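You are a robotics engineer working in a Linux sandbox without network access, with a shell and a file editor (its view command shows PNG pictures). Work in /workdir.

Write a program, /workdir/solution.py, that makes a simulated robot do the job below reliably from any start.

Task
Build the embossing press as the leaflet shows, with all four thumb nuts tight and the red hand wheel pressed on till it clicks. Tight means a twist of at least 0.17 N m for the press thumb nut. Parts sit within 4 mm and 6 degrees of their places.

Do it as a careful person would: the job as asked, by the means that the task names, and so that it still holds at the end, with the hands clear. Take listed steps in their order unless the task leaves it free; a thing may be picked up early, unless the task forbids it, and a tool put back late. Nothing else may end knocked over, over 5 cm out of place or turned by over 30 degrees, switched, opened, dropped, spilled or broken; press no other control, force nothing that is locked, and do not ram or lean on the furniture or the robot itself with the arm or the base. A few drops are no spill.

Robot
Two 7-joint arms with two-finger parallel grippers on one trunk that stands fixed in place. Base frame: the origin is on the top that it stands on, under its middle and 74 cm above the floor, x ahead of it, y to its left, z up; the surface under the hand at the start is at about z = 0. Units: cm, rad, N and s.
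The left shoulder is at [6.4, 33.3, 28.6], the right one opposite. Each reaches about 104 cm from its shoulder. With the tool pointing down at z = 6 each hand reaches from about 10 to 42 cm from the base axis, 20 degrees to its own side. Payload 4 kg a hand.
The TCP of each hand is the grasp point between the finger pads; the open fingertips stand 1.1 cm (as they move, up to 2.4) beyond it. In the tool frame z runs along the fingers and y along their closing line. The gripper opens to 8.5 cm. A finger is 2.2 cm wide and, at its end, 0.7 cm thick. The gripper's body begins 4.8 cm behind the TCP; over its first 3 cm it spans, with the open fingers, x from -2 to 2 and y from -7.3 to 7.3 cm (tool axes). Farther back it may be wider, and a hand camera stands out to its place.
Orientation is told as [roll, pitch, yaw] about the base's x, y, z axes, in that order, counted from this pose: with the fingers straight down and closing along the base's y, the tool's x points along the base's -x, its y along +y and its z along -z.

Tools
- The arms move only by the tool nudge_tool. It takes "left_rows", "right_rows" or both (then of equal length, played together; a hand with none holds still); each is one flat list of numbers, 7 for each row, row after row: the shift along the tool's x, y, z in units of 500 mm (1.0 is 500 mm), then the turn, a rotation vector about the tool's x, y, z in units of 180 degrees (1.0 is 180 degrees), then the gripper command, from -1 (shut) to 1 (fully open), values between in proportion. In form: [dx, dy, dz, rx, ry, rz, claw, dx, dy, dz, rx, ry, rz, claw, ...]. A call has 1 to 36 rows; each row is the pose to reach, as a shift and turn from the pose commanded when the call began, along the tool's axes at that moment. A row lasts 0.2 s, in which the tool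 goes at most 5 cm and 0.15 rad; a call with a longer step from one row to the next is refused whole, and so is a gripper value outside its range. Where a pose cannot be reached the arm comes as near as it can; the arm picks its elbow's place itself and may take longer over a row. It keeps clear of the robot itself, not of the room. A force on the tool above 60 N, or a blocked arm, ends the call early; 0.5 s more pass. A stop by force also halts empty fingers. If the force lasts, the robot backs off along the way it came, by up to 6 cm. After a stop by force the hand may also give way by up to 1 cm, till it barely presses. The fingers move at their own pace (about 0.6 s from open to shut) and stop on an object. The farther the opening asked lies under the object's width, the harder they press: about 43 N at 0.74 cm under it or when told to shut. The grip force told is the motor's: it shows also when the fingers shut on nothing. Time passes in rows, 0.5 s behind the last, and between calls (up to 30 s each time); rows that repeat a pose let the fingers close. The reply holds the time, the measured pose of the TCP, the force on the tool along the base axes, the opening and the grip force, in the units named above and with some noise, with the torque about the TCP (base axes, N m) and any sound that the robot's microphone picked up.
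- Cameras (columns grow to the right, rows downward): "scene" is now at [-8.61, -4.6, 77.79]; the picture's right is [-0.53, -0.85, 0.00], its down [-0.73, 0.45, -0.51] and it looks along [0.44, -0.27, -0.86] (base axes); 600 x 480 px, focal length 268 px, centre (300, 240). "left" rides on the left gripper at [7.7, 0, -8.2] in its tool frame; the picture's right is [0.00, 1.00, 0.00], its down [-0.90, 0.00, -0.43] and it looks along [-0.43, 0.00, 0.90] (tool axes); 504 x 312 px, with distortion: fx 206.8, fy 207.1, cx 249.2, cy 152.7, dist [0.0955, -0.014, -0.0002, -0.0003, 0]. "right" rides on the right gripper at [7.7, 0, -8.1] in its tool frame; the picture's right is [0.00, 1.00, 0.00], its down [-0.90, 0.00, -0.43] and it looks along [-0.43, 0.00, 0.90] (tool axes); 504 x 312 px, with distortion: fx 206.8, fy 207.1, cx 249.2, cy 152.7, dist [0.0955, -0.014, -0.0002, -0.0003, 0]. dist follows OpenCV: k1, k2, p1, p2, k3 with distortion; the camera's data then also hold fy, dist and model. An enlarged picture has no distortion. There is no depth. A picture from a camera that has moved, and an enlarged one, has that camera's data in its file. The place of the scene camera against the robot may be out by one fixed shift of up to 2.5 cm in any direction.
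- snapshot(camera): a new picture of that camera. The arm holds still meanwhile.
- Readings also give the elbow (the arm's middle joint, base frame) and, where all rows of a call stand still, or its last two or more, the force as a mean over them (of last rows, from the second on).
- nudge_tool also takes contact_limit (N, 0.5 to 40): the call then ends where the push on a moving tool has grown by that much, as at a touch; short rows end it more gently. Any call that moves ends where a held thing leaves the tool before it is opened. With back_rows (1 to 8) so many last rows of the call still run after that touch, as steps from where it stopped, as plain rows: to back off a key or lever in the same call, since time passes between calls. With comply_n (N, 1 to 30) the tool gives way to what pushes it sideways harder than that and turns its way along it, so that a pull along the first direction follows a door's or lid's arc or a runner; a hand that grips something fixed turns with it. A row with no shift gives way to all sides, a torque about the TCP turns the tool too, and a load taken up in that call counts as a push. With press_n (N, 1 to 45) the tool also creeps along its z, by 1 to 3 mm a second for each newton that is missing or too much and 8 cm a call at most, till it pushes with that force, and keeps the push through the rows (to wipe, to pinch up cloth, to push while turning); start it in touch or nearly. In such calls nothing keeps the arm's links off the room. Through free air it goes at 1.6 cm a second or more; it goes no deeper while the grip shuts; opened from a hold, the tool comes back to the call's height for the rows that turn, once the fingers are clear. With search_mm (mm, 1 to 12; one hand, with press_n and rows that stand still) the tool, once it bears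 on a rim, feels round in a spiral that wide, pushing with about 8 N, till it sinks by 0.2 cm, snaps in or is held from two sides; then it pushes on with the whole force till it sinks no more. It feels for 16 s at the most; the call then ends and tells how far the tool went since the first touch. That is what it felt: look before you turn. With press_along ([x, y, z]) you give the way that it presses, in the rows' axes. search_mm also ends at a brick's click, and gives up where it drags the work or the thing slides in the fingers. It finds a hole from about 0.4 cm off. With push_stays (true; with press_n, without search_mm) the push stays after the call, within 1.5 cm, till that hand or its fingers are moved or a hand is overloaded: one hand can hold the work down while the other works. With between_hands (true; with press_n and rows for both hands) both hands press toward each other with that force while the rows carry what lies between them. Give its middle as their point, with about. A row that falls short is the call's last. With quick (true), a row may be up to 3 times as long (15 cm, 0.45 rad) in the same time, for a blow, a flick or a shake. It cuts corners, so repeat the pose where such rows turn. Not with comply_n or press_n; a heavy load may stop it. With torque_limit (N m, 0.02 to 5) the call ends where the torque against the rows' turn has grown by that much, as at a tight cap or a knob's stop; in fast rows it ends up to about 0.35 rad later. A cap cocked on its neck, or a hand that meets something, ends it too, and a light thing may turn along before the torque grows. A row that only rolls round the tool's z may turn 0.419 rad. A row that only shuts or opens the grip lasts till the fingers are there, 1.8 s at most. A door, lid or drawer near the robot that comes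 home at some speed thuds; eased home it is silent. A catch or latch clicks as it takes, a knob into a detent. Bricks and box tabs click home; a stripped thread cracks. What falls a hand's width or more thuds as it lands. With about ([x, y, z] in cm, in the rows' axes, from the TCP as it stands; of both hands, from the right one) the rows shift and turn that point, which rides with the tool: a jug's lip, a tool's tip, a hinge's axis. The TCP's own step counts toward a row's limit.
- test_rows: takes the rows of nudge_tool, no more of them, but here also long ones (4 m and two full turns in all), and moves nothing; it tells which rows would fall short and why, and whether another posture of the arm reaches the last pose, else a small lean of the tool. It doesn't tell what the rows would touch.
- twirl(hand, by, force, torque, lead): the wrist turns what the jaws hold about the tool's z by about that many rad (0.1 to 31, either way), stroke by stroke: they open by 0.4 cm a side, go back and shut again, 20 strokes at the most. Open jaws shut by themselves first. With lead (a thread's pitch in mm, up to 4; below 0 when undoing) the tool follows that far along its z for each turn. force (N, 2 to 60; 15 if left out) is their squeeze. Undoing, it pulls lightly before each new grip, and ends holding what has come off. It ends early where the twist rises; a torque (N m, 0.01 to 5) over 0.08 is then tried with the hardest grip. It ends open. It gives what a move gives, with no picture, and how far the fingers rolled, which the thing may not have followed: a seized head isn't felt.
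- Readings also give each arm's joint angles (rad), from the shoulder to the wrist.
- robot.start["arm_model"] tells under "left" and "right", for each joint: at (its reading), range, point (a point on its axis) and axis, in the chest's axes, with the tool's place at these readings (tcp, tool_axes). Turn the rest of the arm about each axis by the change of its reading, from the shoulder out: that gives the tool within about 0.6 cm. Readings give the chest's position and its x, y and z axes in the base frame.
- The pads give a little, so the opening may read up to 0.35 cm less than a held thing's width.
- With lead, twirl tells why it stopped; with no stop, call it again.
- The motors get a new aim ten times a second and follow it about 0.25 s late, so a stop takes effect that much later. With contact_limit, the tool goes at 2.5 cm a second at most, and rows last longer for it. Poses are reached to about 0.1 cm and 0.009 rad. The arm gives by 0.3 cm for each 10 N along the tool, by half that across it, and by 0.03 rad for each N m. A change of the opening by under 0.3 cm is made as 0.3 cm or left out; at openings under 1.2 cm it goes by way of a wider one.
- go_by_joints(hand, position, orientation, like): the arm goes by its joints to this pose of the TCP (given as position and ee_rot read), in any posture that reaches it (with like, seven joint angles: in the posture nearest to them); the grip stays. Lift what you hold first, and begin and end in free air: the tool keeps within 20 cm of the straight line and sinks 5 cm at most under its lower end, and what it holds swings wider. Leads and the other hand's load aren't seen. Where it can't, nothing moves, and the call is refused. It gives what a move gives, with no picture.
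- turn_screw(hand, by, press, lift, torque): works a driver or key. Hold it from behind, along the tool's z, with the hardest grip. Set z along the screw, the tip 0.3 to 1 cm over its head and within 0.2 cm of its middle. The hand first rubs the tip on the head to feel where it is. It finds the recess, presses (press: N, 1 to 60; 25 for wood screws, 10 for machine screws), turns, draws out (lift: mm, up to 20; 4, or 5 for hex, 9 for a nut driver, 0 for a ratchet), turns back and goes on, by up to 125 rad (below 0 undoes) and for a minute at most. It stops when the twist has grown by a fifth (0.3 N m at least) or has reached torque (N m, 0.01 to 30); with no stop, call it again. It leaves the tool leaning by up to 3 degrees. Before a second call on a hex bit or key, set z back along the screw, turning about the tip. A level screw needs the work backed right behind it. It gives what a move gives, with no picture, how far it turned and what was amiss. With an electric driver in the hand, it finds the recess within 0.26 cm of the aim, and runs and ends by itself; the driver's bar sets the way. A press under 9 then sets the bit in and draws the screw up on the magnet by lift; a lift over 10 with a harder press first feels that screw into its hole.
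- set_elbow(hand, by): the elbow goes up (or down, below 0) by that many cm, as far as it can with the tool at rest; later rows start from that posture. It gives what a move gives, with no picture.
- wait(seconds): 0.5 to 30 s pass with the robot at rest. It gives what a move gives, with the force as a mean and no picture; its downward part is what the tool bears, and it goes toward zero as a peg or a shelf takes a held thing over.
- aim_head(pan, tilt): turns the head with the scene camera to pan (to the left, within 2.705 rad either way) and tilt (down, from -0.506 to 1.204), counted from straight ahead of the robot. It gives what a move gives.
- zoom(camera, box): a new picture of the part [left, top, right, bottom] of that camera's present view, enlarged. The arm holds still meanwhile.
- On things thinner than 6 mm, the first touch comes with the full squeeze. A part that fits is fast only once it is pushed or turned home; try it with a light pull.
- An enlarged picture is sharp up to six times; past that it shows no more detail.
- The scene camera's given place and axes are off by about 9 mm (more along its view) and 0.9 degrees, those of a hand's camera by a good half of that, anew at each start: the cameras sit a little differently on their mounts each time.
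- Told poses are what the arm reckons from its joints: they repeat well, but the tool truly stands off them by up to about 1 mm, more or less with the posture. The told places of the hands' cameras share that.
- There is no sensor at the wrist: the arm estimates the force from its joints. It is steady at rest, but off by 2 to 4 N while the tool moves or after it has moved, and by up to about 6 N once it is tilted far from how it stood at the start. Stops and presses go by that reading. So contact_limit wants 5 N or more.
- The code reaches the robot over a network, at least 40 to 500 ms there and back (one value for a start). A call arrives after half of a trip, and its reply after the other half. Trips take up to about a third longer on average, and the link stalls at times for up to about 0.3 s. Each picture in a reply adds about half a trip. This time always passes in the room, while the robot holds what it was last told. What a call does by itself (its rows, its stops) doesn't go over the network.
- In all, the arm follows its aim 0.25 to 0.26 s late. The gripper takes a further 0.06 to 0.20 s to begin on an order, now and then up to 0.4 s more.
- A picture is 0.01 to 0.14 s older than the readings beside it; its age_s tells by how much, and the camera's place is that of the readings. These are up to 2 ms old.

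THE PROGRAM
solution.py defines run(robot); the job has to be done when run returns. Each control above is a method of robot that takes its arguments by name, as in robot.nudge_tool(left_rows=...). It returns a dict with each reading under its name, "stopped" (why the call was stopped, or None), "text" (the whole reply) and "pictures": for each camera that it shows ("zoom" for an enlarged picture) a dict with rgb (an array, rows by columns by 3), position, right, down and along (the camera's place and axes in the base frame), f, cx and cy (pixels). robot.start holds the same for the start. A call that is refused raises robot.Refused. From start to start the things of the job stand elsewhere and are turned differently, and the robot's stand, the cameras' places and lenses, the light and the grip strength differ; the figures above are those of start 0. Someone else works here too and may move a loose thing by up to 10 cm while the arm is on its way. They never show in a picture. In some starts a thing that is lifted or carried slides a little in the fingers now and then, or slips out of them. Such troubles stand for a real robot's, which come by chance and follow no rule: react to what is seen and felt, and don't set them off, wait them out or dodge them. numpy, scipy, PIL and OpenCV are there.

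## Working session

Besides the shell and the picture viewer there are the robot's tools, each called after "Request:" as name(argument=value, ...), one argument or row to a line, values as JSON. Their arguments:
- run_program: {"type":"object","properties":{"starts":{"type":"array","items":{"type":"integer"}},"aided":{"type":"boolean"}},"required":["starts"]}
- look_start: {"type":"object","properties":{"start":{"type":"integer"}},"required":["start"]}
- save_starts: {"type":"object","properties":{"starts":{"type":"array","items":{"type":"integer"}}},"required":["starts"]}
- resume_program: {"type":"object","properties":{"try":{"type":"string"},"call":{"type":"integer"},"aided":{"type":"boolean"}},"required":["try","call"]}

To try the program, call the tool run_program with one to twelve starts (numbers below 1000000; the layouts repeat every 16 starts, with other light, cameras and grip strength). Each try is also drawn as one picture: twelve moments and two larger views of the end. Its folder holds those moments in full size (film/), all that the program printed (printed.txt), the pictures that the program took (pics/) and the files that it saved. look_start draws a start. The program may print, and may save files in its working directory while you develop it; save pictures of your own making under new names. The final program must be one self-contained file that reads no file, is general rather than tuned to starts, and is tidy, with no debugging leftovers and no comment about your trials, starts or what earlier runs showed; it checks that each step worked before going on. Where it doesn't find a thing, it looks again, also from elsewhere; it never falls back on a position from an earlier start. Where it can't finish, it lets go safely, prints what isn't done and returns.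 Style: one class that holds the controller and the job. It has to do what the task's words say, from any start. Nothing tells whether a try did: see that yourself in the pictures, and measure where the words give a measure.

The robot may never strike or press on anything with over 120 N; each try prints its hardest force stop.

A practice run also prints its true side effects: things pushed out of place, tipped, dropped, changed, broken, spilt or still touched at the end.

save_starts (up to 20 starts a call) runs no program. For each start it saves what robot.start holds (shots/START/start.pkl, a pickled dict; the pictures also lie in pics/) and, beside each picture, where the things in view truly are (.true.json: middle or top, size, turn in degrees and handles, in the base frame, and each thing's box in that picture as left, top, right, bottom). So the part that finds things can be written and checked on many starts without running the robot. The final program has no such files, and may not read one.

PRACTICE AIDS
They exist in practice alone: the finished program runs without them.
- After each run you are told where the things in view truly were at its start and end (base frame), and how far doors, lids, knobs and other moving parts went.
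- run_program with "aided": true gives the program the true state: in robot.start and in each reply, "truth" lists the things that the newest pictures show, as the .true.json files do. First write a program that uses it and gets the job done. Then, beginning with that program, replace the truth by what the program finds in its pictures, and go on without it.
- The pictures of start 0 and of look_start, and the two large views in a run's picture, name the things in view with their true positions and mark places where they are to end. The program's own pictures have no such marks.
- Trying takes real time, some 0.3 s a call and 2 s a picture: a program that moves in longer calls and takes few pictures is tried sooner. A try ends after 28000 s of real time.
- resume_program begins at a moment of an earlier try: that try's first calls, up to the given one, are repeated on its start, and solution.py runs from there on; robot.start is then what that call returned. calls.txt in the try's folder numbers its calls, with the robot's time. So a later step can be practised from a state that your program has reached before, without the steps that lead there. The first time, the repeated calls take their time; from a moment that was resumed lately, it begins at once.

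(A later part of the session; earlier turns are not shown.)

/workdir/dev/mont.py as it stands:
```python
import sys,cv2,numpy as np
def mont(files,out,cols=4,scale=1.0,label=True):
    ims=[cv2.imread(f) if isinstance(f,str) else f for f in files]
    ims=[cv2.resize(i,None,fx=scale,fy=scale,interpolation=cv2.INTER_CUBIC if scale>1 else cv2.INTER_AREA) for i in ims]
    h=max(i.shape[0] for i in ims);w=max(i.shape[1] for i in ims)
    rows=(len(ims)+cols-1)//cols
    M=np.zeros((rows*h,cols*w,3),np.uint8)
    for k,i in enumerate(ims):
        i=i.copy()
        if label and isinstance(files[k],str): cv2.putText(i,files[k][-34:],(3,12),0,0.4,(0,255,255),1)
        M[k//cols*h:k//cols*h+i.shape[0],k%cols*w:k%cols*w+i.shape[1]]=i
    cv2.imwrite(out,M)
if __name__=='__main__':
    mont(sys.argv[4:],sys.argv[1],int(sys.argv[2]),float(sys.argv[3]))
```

View /workdir/dev/m.png

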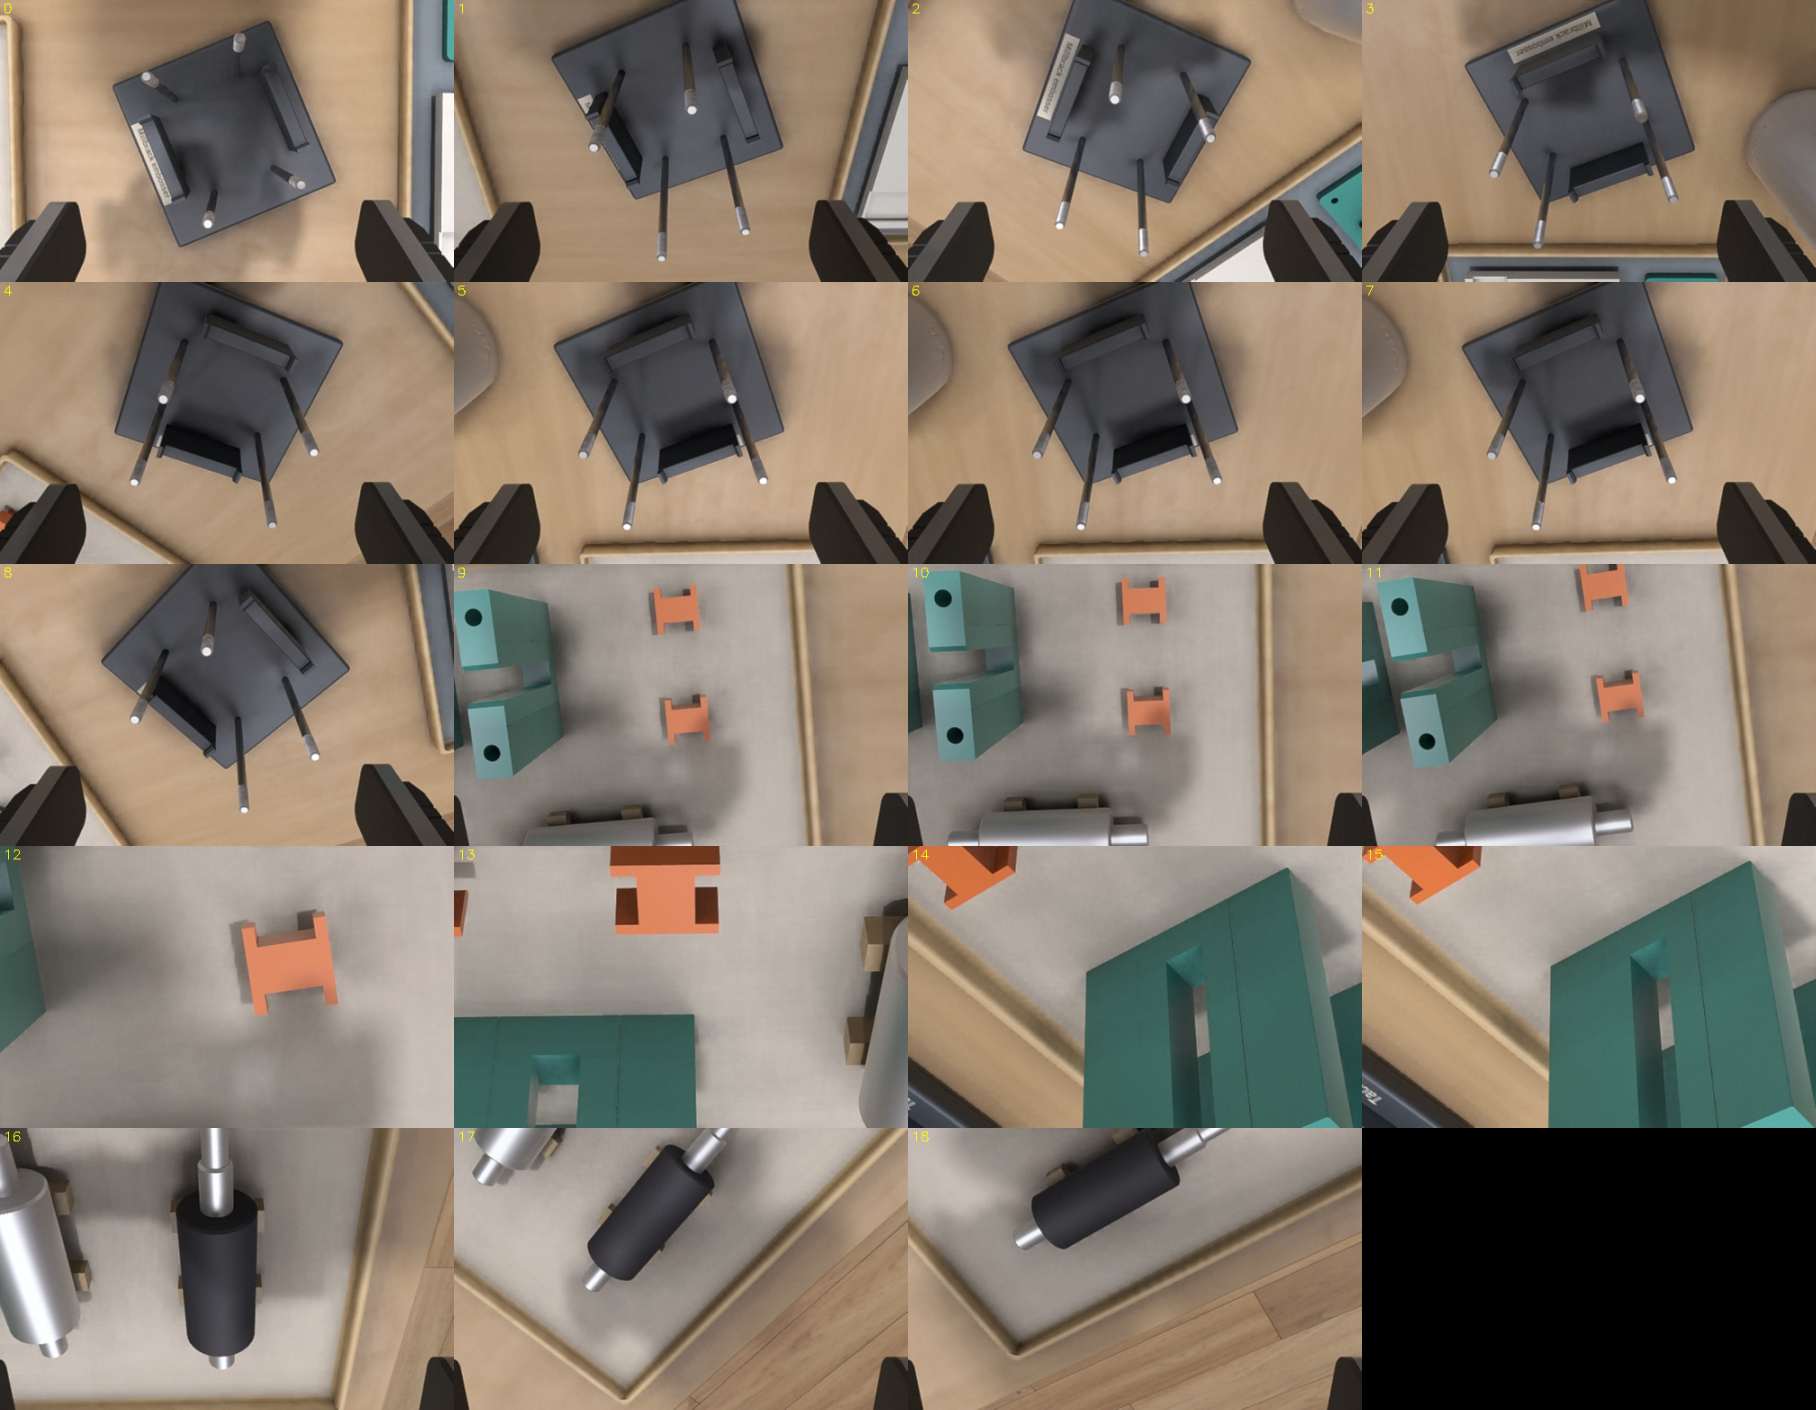

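View /workdir/dev/m2.png

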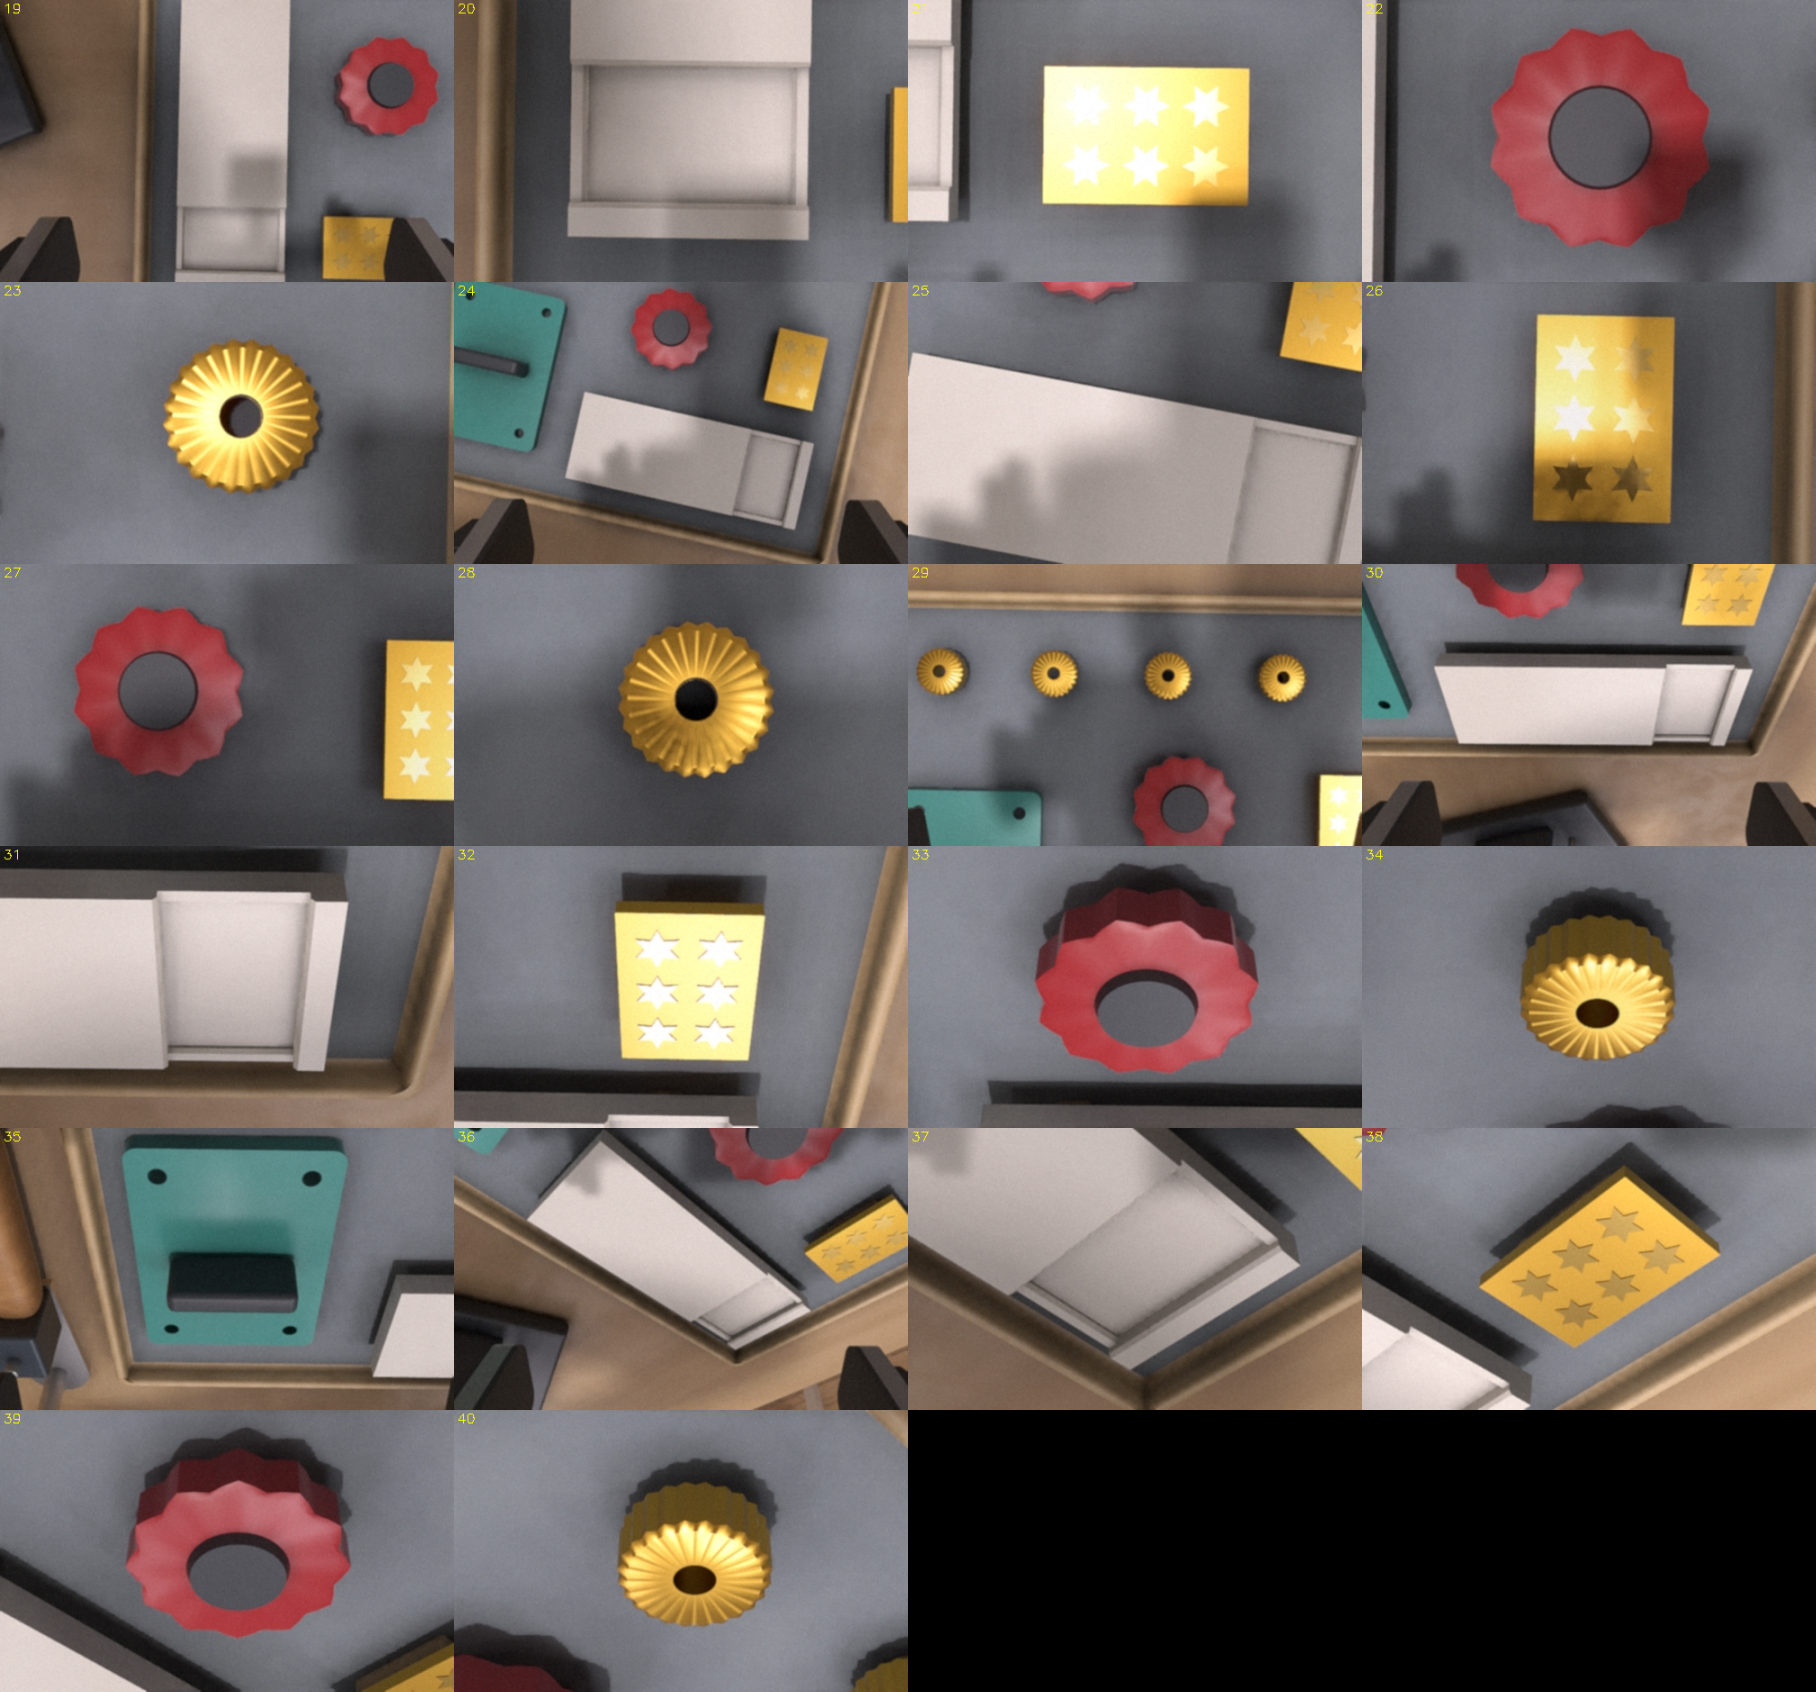

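```bash
cd /workdir; mkdir -p src; cat > src/a_geom.py <<'E'
import itertools
from types import SimpleNamespace as Record

import cv2
import numpy as np
from scipy.optimize import least_squares
from scipy.spatial import ConvexHull
from scipy.spatial.transform import Rotation

X, Y, Z = np.eye(3)


# ---------------------------------------------------------------- poses (4 x 4 matrices, cm)

def unit(v):
    return v / np.maximum(np.linalg.norm(v, axis=-1, keepdims=True), 1e-12)


def wrap(angle):
    return (angle + np.pi) % (2 * np.pi) - np.pi


def pose(place=(0, 0, 0), axes=np.eye(3)):
    T = np.eye(4)
    T[:3, :3], T[:3, 3] = axes, place
    return T


def shift(x=0.0, y=0.0, z=0.0):
    return pose((x, y, z))


def turn(axis, angle):
    return pose(axes=cv2.Rodrigues(np.asarray(axis, float) * angle)[0])


def step(vector):
    """The pose for a shift and a rotation vector."""
    return pose(vector[:3], cv2.Rodrigues(np.array(vector[3:6], float))[0])


def vector_of(T):
    return np.r_[T[:3, 3], Rotation.from_matrix(T[:3, :3]).as_rotvec()]


def inv(T):
    return pose(-T[:3, :3].T @ T[:3, 3], T[:3, :3].T)


def apply(T, points):
    return np.asarray(points, float) @ T[:3, :3].T + T[:3, 3]


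def flat(x, y, z, yaw):
    return shift(x, y, z) @ turn(Z, yaw)


def yaw_of(T):
    return np.arctan2(T[1, 0], T[0, 0])


def angle_between(a, b):
    return np.arccos(np.clip(unit(a) @ unit(b), -1, 1))


DOWN = turn(Y, np.pi)


# ---------------------------------------------------------------- shapes: unions of convex solids

def box(x, y, z):
    """Corners of a box; each side is a range, or a half width about zero."""
    sides = [s if np.ndim(s) else (-s, s) for s in (x, y, z)]
    return np.array(list(itertools.product(*sides)), float)


def ring(radius, z, x=0.0, y=0.0, n=24):
    a = np.arange(n) * 2 * np.pi / n
    return np.c_[x + radius * np.cos(a), y + radius * np.sin(a), np.full(n, z)]


def drum(radius, z0, z1, x=0.0, y=0.0, top=None, n=24):
    return np.r_[ring(radius, z0, x, y, n), ring(top or radius, z1, x, y, n)]


def axle(radius, x0, x1):
    return drum(radius, x0, x1)[:, [2, 0, 1]]


def slab(x, y, z0, z1, corner):
    """A plate with rounded corners."""
    return np.vstack([drum(corner, z0, z1, sx * (x - corner), sy * (y - corner), n=16)
                      for sx in (-1, 1) for sy in (-1, 1)])


def edge_samples(a, b, spacing):
    n = max(1, int(round(np.linalg.norm(b - a) / spacing)))
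    return a + np.outer((np.arange(n) + 0.5) / n, b - a), np.tile(unit(b - a), (n, 1))


def depth_in(solids, points):
    """How deep points lie in the union of the solids (below zero: outside)."""
    return np.max([-(points @ s.planes[:, :3].T + s.planes[:, 3]).max(axis=-1) for s in solids], axis=0)


def make_shape(bodies, marks=(), spacing=0.25):
    """Convex bodies and outlines drawn on level faces -> solids, and points along all edges."""
    solids, rows = [], []
    for corners in bodies:
        hull = ConvexHull(corners)
        corners_used = corners[hull.vertices]
        middle = corners_used.mean(axis=0)
        solids.append(Record(corners=corners_used, planes=np.unique(hull.equations.round(6), axis=0), middle=middle,
                             radius=np.linalg.norm(corners_used - middle, axis=1).max()))
        for i, neighbours in enumerate(hull.neighbors):
            for k, j in enumerate(neighbours):
                n1, n2 = hull.equations[i, :3], hull.equations[j, :3]
                if i < j and n1 @ n2 < 0.99999:
                    p, t = edge_samples(*corners[np.delete(hull.simplices[i], k)], spacing)
                    rows.append(np.c_[p, t, np.tile(np.r_[n1, n2, n1 @ n2 > 0.85], (len(p), 1))])
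    rows = np.vstack(rows)
    p, t, n1 = rows[:, :3], rows[:, 3:6], rows[:, 6:9]
    around = (np.arange(12) + 0.5) * np.pi / 6
    probes = p + 0.01 * (np.cos(around)[:, None, None] * n1 + np.sin(around)[:, None, None] * np.cross(t, n1))
    filled = (depth_in(solids, probes) > 0).sum(axis=0)
    rows = rows[(filled < 11) & ((filled != 6) | (rows[:, 12] > 0))]
    for outline in marks:
        for a, b in zip(outline, np.roll(outline, 1, axis=0)):
            p, t = edge_samples(a, b, spacing)
            rows = np.r_[rows, np.c_[p, t, np.tile(np.r_[Z, Z, 0], (len(p), 1))]]
    return Record(solids=solids, points=rows[:, :3], along=rows[:, 3:6], n1=rows[:, 6:9], n2=rows[:, 9:12],
                  smooth=rows[:, 12] > 0, corners=np.vstack([s.corners for s in solids]))


def hidden(shape, T, eye, points):
    """Which points the shape at pose T hides from the eye."""
    eye, points = apply(inv(T), eye), apply(inv(T), points)
    length = np.linalg.norm(points - eye, axis=1)
    rays = (points - eye) / length[:, None]
    out = np.zeros(len(points), bool)
    for s in shape.solids:
        near = np.flatnonzero(~out & (np.linalg.norm(np.cross(rays, s.middle - eye), axis=1) < s.radius))
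        slope = rays[near] @ s.planes[:, :3].T
        t = -(s.planes[:, :3] @ eye + s.planes[:, 3] + 0.012) / np.where(np.abs(slope) < 1e-9, 1e-9, slope)
        enter = np.where(slope < -1e-9, t, 0).max(axis=1)
        leave = np.where(slope >= -1e-9, t, np.inf).min(axis=1)
        out[near] = enter < np.minimum(leave, length[near])
    return out
E
cat > dev/v0.py <<'E'
import sys,pickle
exec(open('/workdir/src/a_geom.py').read())
from mont import mont
def mkview(p):
    R=np.c_[p['right'],p['down'],p['along']]; U,_,V=np.linalg.svd(R)
    im=np.sqrt(cv2.GaussianBlur(p['rgb'].astype(np.float32),(0,0),0.8)+10)*16
    return Record(rgb=p['rgb'],im=im,told=pose(p['position'],U@V),f=p['f'],c=np.array([p['cx'],p['cy']])-0.5,cam=p.get('cam'),raw=p)
def proj(v,cam,P):
    q=apply(inv(cam),P); return q[...,:2]/q[...,2:]*v.f+v.c
def visible(v,cam,sh,T,others=()):
    e=apply(inv(T),cam[:3,3])-sh.points
    a,b=(sh.n1*e).sum(1)>0,(sh.n2*e).sum(1)>0
    i=np.flatnonzero(np.where(sh.smooth,a!=b,a|b))
    P=apply(T,sh.points[i]); uv=proj(v,cam,P); h,w=v.rgb.shape[:2]
    ok=(uv[:,0]>2)&(uv[:,0]<w-3)&(uv[:,1]>2)&(uv[:,1]<h-3)
    for s,S in [(sh,T)]+list(others): ok&=~hidden(s,S,cam[:3,3],P)
    return i[ok]
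def match(v,cam,sh,T,reach,others=()):
    i=visible(v,cam,sh,T,others)
    if len(i)==0: return i,np.zeros((0,2)),np.zeros(0),np.zeros(0)
    uv=proj(v,cam,apply(T,sh.points[i])); t=unit(proj(v,cam,apply(T,sh.points[i]+0.01*sh.along[i]))-uv); n=t[:,::-1]*[1,-1]
    R=int(np.ceil(reach))+2
    s=np.arange(-R,R+1)
    prof=0
    for k in (-1.5,0,1.5):
        m=(uv[:,None]+s[None,:,None]*n[:,None]+k*t[:,None]).astype(np.float32)
        prof=prof+cv2.remap(v.im,m[...,0],m[...,1],cv2.INTER_LINEAR,borderMode=cv2.BORDER_REPLICATE)/3
    g=np.linalg.norm(prof[:,2:]-prof[:,:-2],axis=2)/2; s=s[1:-1]
    pk=(g[:,1:-1]>=g[:,:-2])&(g[:,1:-1]>g[:,2:])
    sc=np.sqrt(g[:,1:-1])*pk*np.exp(-0.5*(s[1:-1]/(0.6*reach))**2)
    j=sc.argmax(1)+1; r=np.arange(len(i))
    a,b,c=g[r,j-1],g[r,j],g[r,j+1]
    d=s[j]+np.clip(0.5*(a-c)/np.minimum(a-2*b+c,-1e-6),-.5,.5)
    w=np.clip((b-1.0)/6,0,1)*(sc.max(1)>0)
    return i,n,(uv*n).sum(1)+d,w
def draw(v,cam,items,scale=2,others=()):
    im=cv2.resize(v.rgb[...,::-1],None,fx=scale,fy=scale,interpolation=cv2.INTER_CUBIC)
    im=(255*(im/255.)**0.7).astype(np.uint8)
    for sh,T in items:
        i=visible(v,cam,sh,T,others)
        for u in (proj(v,cam,apply(T,sh.points[i]))+0.5)*scale-0.5: cv2.circle(im,tuple((u*16).round().astype(int)),14,(0,255,0),-1,cv2.LINE_AA,4)
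    return im
E
cat > dev/m1.py <<'E'
from v0 import *
L=pickle.load(open('/workdir/runs/004_start1/log.pkl','rb'))[:6]+pickle.load(open('/workdir/runs/003_start1/log.pkl','rb'))[-3:]
V=[mkview(p) for p in L]
# rod tips: bright dots near prediction
T=flat(24.5,-36.4,0,np.radians(22))
tips=np.array([[sx*4,sy*2.6,12.6] for sx in(-1,1) for sy in (-1,1)])
obs=[]
for k,v in enumerate(V):
    g=cv2.GaussianBlur(v.rgb.astype(np.float32).min(2),(0,0),2)
    uv=proj(v,v.told,apply(T,tips))
    for j,u in enumerate(uv):
        x,y=u.round().astype(int); r=22
        w=g[max(y-r,0):y+r,x-r:x+r]; yy,xx=np.unravel_index(w.argmax(),w.shape); yy+=max(y-r,0); xx+=x-r
        raw=v.rgb.astype(np.float32).min(2)[yy-6:yy+7,xx-6:xx+7]; m=np.clip(raw-0.85*raw.max(),0,None)
        c=np.array([(m.sum(0)*np.arange(-6,7)).sum(),(m.sum(1)*np.arange(-6,7)).sum()])/m.sum()+[xx,yy]
        obs.append((k,j,c))
def res(x):
    T=flat(x[0],x[1],0,x[2]); tp=np.array([[sx*x[3],sy*x[4],12.6] for sx in(-1,1) for sy in (-1,1)])
    return np.concatenate([proj(V[k],V[k].told@step(x[5:]),apply(T,tp[j]))-c for k,j,c in obs])
r=least_squares(res,np.r_[24.5,-36.4,0.384,4,2.6,np.zeros(6)],loss='cauchy',f_scale=1)
print(r.x.round(4)); print(res(r.x).reshape(-1,8).round(1))
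E
cd dev; python3 m1.py
```

```text
[ 2.44858e+01 -3.63484e+01  3.92500e-01  4.03040e+00  2.55370e+00
  2.78700e-01  4.79800e-01  3.09600e-01  3.60000e-03 -1.10000e-03
  3.10000e-03]
[[ 0.2  0.2  5.5 -7.9 -0.2 -0.2  0.1  1.6]
 [ 0.1 -0.3 -0.7 -0.2 -0.  -0.4  0.  -0.1]
 [-0.6 -0.3  6.5 10.5  0.1 -0.5  2.6  9.4]
 [ 1.8 11.2  2.3 10.9 -3.5 10.8 -1.7  9.1]
 [ 1.  -0.3  0.8 -0.   0.7  0.1  0.4  0.1]
 [ 0.4  0.4  0.4  0.4  0.4  0.3 -0.   0.2]
 [-0.1  0.  -0.7  0.3 -0.4 -0.5 -0.5 -0.2]
 [-0.3  0.5  2.7 10.2 -1.2  9.7  0.1  6.2]
 [-0.3 -0.3 -0.2 -0.1 -0.7 -0.2 -1.  -0.3]]
```

```bash
cd /workdir/dev; cat >> v0.py <<'E'
def measure(V,build,par,free,T,corr,pose_free=(0,1,5),cam_free=(),reaches=(6,4,3,2,2),per_view=0,others=lambda v:()):
    """fit dims (dict par, names in free), pose, camera correction"""
    par=dict(par); pose_free=list(pose_free); cam_free=list(cam_free); dv=np.zeros((len(V),6))
    for reach in reaches:
        sh=build(par); D=[]
        for n in free:
            q=dict(par); q[n]+=1e-3; s2=build(q)
            from scipy.spatial import cKDTree
            key=lambda s:np.c_[s.points,np.abs(s.along)*0.1]
            _,j=cKDTree(key(s2)).query(key(sh)); d=(s2.points[j]-sh.points)/1e-3; d[np.linalg.norm(d,axis=1)>4]=0; D.append(d)
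        D=np.array(D).reshape(len(free),len(sh.points),3)
        M=[match(v,step(np.r_[dv[k,:3],0,0,0])@v.told@corr,sh,T,reach,others(v)) for k,v in enumerate(V)]
        a,b,c=len(free),len(free)+len(pose_free),len(free)+len(pose_free)+len(cam_free)
        def un(x):
            p=np.zeros(6);p[pose_free]=x[a:b];q=np.zeros(6);q[cam_free]=x[b:c]
            return T@step(p),corr@step(q),(x[c:].reshape(-1,3) if per_view else np.zeros((len(V),3)))
        def res(x,raw=False):
            Tn,cn,e=un(x); out=[]
            for k,(v,(i,n,t,w)) in enumerate(zip(V,M)):
                P=sh.points[i]+np.tensordot(x[:a],D[:,i],1)
                r=(proj(v,step(np.r_[dv[k,:3]+e[k],0,0,0])@v.told@cn,apply(Tn,P))*n).sum(1)-t
                out.append(r[w>0.2] if raw else np.sqrt(w)*np.sign(r)*np.sqrt(np.log1p(r*r)))
            if raw: return out
            return np.r_[np.concatenate(out),x[:a]*2,((dv[:,:3]+e).ravel()/per_view if per_view else [])]
        x=least_squares(res,np.zeros(c+(3*len(V) if per_view else 0)),max_nfev=15,x_scale='jac').x
        rr=res(x,True)
        for n,d in zip(free,x): par[n]+=d
        T,corr,e=un(x); dv[:,:3]+=e
    print({k:round(float(par[k]),3) for k in free}); print('pose',T[:3,3].round(3),np.degrees(yaw_of(T)).round(2),'corr',vector_of(corr).round(4)); print('med',[round(float(np.median(np.abs(r))),2) for r in rr if len(r)])
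    if per_view: print(dv[:,:3].round(2).tolist())
    return par,T,corr,[step(np.r_[d[:3],0,0,0])@v.told@corr for d,v in zip(dv,V)]
E
cat > m2.py <<'E'
from v0 import *
L=pickle.load(open('/workdir/runs/004_start1/log.pkl','rb'))[:6]+pickle.load(open('/workdir/runs/003_start1/log.pkl','rb'))[-3:]
V=[mkview(p) for p in L]
def build(p):
    p=Record(**p); B=[box(p.bx,p.by,(0,p.bz))]
    for sx in(-1,1):
        for sy in(-1,1):
            B+=[drum(p.rr,p.bz-0.1,p.rz,sx*p.rx,sy*p.ry),drum(p.rr,p.rz,p.top,sx*p.rx,sy*p.ry,top=p.rt)]
            B+=[box(sorted((sx*p.ex,sx*p.wx)),sorted((sy*p.w0,sy*p.w1)),(p.wz-0.1,p.ez))]
        B+=[box(p.wx,sorted((sx*p.w0,sx*p.w1)),(p.bz-0.1,p.wz))]
    lab=np.array([[-p.lx,-p.l0,p.bz],[p.lx,-p.l0,p.bz],[p.lx,-p.l1,p.bz],[-p.lx,-p.l1,p.bz]])
    return make_shape(B,[lab])
par=dict(bx=7.2,by=7,bz=1.2,rr=.3,rz=12.3,top=12.6,rt=.2,rx=4.03,ry=2.55,ex=2.9,wx=3.3,w0=4.5,w1=5.5,wz=5.0,ez=5.6,lx=3.5,l0=5.7,l1=6.8)
T=flat(24.486,-36.348,0,0.3925); corr=step([.2787,.48,.31,.0036,-.0011,.0031])
par,T,corr,C=measure(V,build,par,[k for k in par if k not in('top',)],T,corr,cam_free=range(6),reaches=(10,8,6,4,3,2,2),per_view=0.01)
sh=build(par)
mont([draw(V[k],C[k],[(sh,T)],2.5)[:,250:1050] for k in (0,2,3,4)],'m.png',2,1)
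E
time python3 m2.py
```

```text
{'bx': 7.592, 'by': 7.384, 'bz': 0.964, 'rr': 0.278, 'rz': 12.926, 'rt': 0.199, 'rx': 4.321, 'ry': 2.74, 'ex': 3.232, 'wx': 3.466, 'w0': 4.578, 'w1': 5.548, 'wz': 4.704, 'ez': 5.294, 'lx': 3.736, 'l0': 5.881, 'l1': 7.128}
pose [ 24.478 -36.352   0.   ] 22.11 corr [ 0.175   0.4585 -1.4815  0.0019  0.0041  0.0099]
med [0.32, 0.49, 0.36, 0.28, 0.33, 0.35, 0.24, 0.4, 0.37]
[[0.03, 0.01, -0.0], [-0.01, 0.01, -0.02], [-0.01, 0.01, -0.01], [0.03, -0.01, -0.0], [0.02, 0.02, -0.01], [0.01, -0.02, 0.0], [0.01, -0.01, 0.01], [-0.02, -0.02, 0.02], [-0.05, 0.01, -0.0]]
real	1m14.023s
user	1m29.440s
sys	0m2.809s
```

View /workdir/dev/m.png

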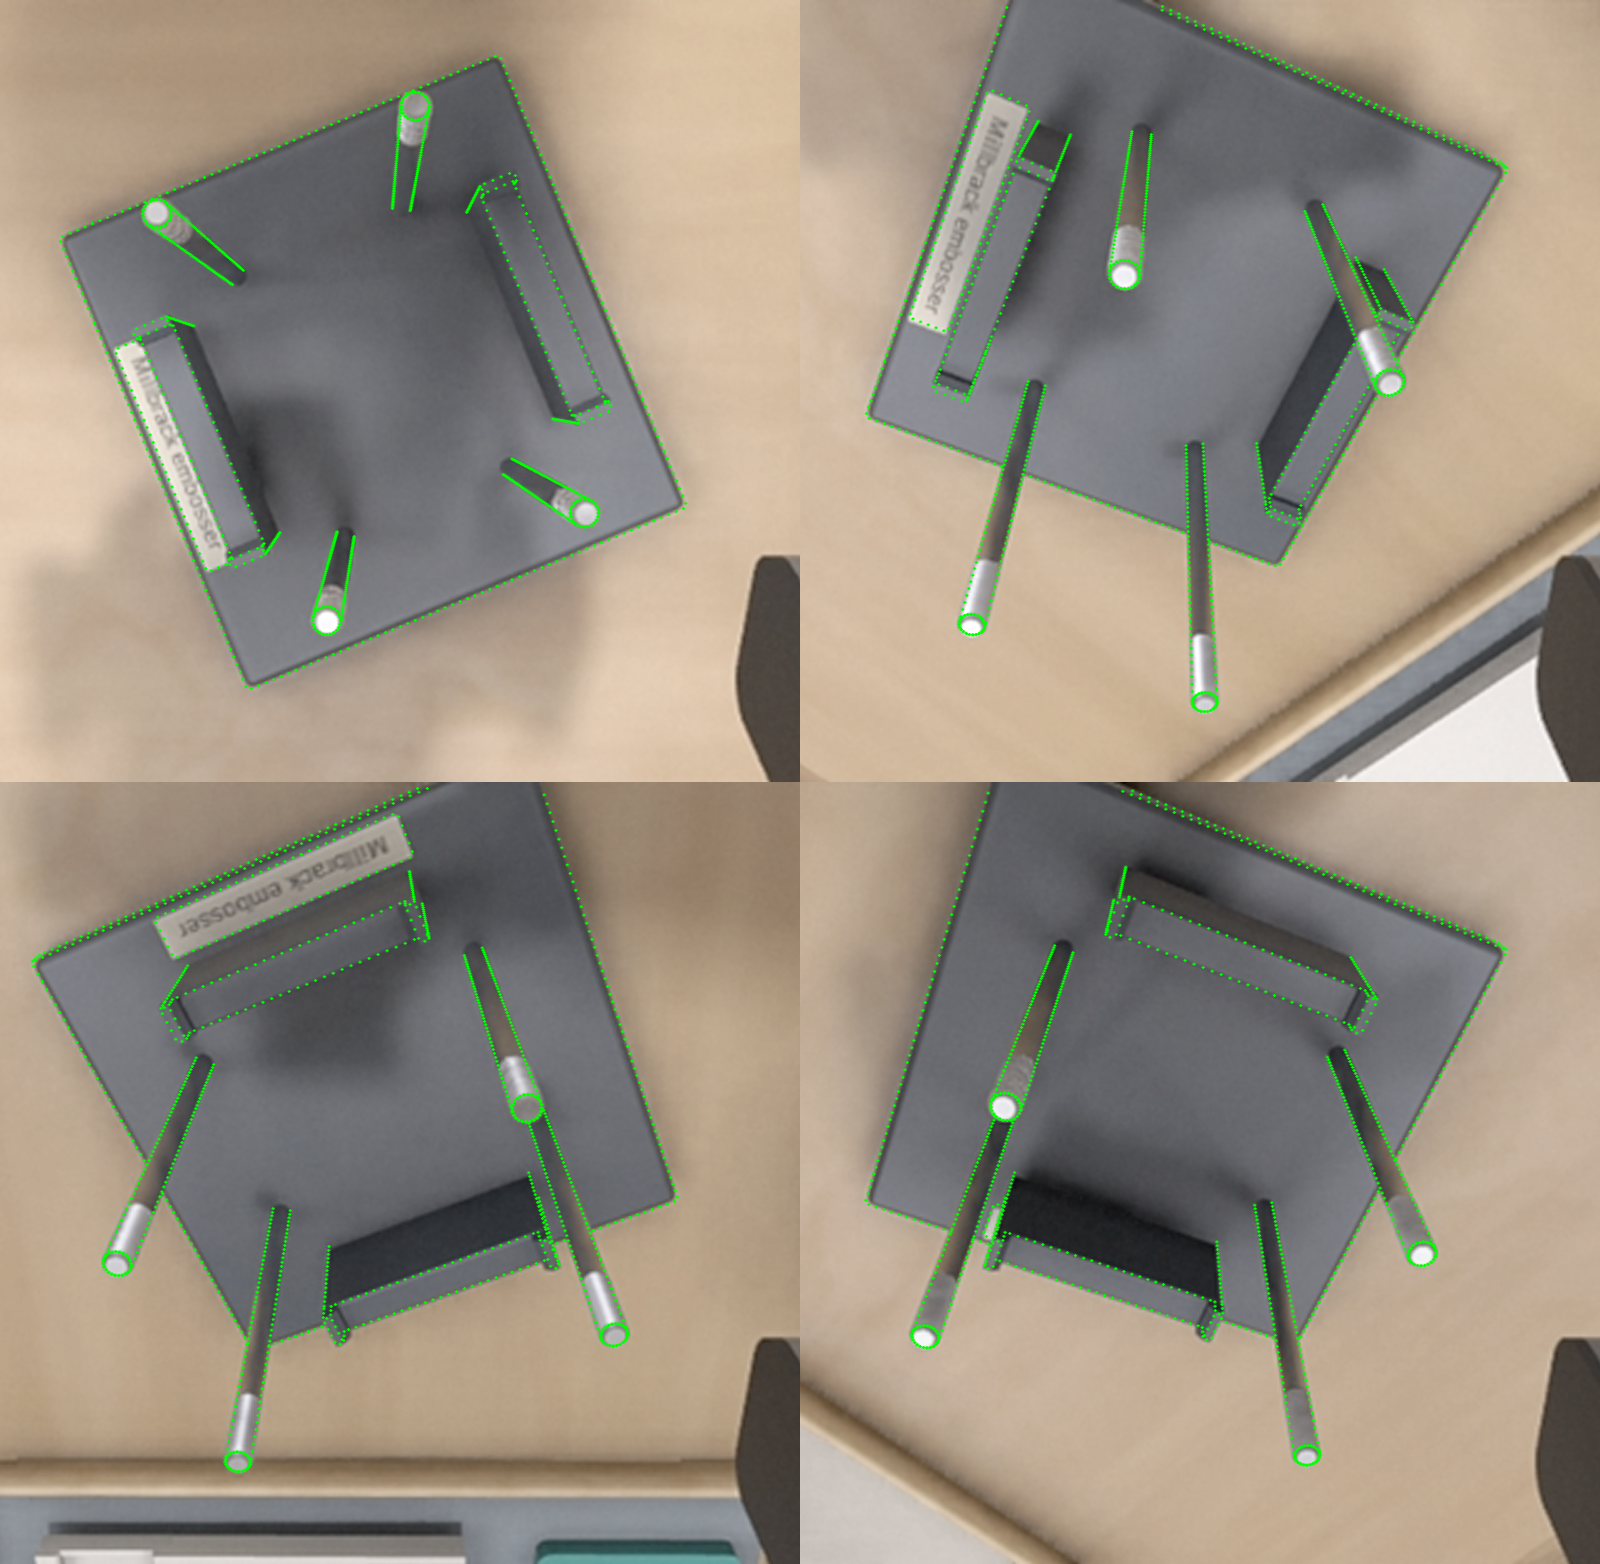

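```bash
cd /workdir/dev; export OMP_NUM_THREADS=1 OPENBLAS_NUM_THREADS=1; cat > m2.py <<'E'
from v0 import *
L=pickle.load(open('/workdir/runs/004_start1/log.pkl','rb'))[:6]+pickle.load(open('/workdir/runs/003_start1/log.pkl','rb'))[-3:]
V=[mkview(p) for p in L]
def build(p):
    p=Record(**p); B=[box(p.bx,p.by,(0,p.bz))]
    for sx in(-1,1):
        for sy in(-1,1):
            B+=[drum(p.rr,p.bz,p.tz,sx*p.rx,sy*p.ry,n=12),drum(p.tr,p.tz,p.rz,sx*p.rx,sy*p.ry,n=12),drum(p.tr,p.rz,p.top,sx*p.rx,sy*p.ry,top=p.rt,n=12)]
            B+=[box(sorted((sx*p.ex,sx*p.wx)),sorted((sy*p.w0,sy*p.w1)),(p.wz,p.ez))]
        B+=[box(p.wx,sorted((sx*p.w0,sx*p.w1)),(p.bz,p.wz))]
    lab=np.array([[-p.lx,-p.l0,p.bz],[p.lx,-p.l0,p.bz],[p.lx,-p.l1,p.bz],[-p.lx,-p.l1,p.bz]])
    return make_shape(B,[lab])
par=dict(bx=7.2,by=7,bz=1.2,rr=.26,tr=.28,tz=10.6,rz=12.35,top=12.6,rt=.19,rx=4.1,ry=2.6,ex=2.95,wx=3.3,w0=4.35,w1=5.25,wz=4.8,ez=5.5,lx=3.5,l0=5.6,l1=6.8)
T=flat(24.478,-36.352,0,np.radians(22.1)); corr=step([0.175,0.4585,-.25,0.0019,0.0041,0.0099])
par,T,corr,C=measure(V,build,par,[k for k in par if k not in('bx','by')],T,corr,cam_free=range(6),reaches=(6,4,3,2,2),per_view=0.01)
sh=build(par)
mont([draw(V[k],C[k],[(sh,T)],2.5)[:,250:1050] for k in (2,3)],'m.png',2,1)
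E
time python3 m2.py
```

```text
{'bz': 1.302, 'rr': 0.275, 'tr': 0.299, 'tz': 10.682, 'rz': 12.291, 'top': 12.682, 'rt': 0.203, 'rx': 4.117, 'ry': 2.609, 'ex': 2.861, 'wx': 3.297, 'w0': 4.366, 'w1': 5.287, 'wz': 4.761, 'ez': 5.244, 'lx': 3.552, 'l0': 5.619, 'l1': 6.789}
pose [ 24.478 -36.347   0.   ] 22.42 corr [ 0.1407  0.4205 -0.131   0.0015  0.0053  0.0046]
med [0.17, 0.25, 0.32, 0.22, 0.23, 0.34, 0.15, 0.24, 0.36]
[[0.02, 0.01, -0.0], [-0.02, 0.01, -0.01], [-0.01, 0.01, -0.0], [0.03, -0.01, 0.0], [0.02, 0.02, -0.0], [0.01, -0.02, 0.01], [0.01, -0.02, -0.0], [-0.02, -0.01, 0.0], [-0.05, 0.0, -0.01]]
real	0m29.269s
user	0m27.951s
sys	0m1.264s
```

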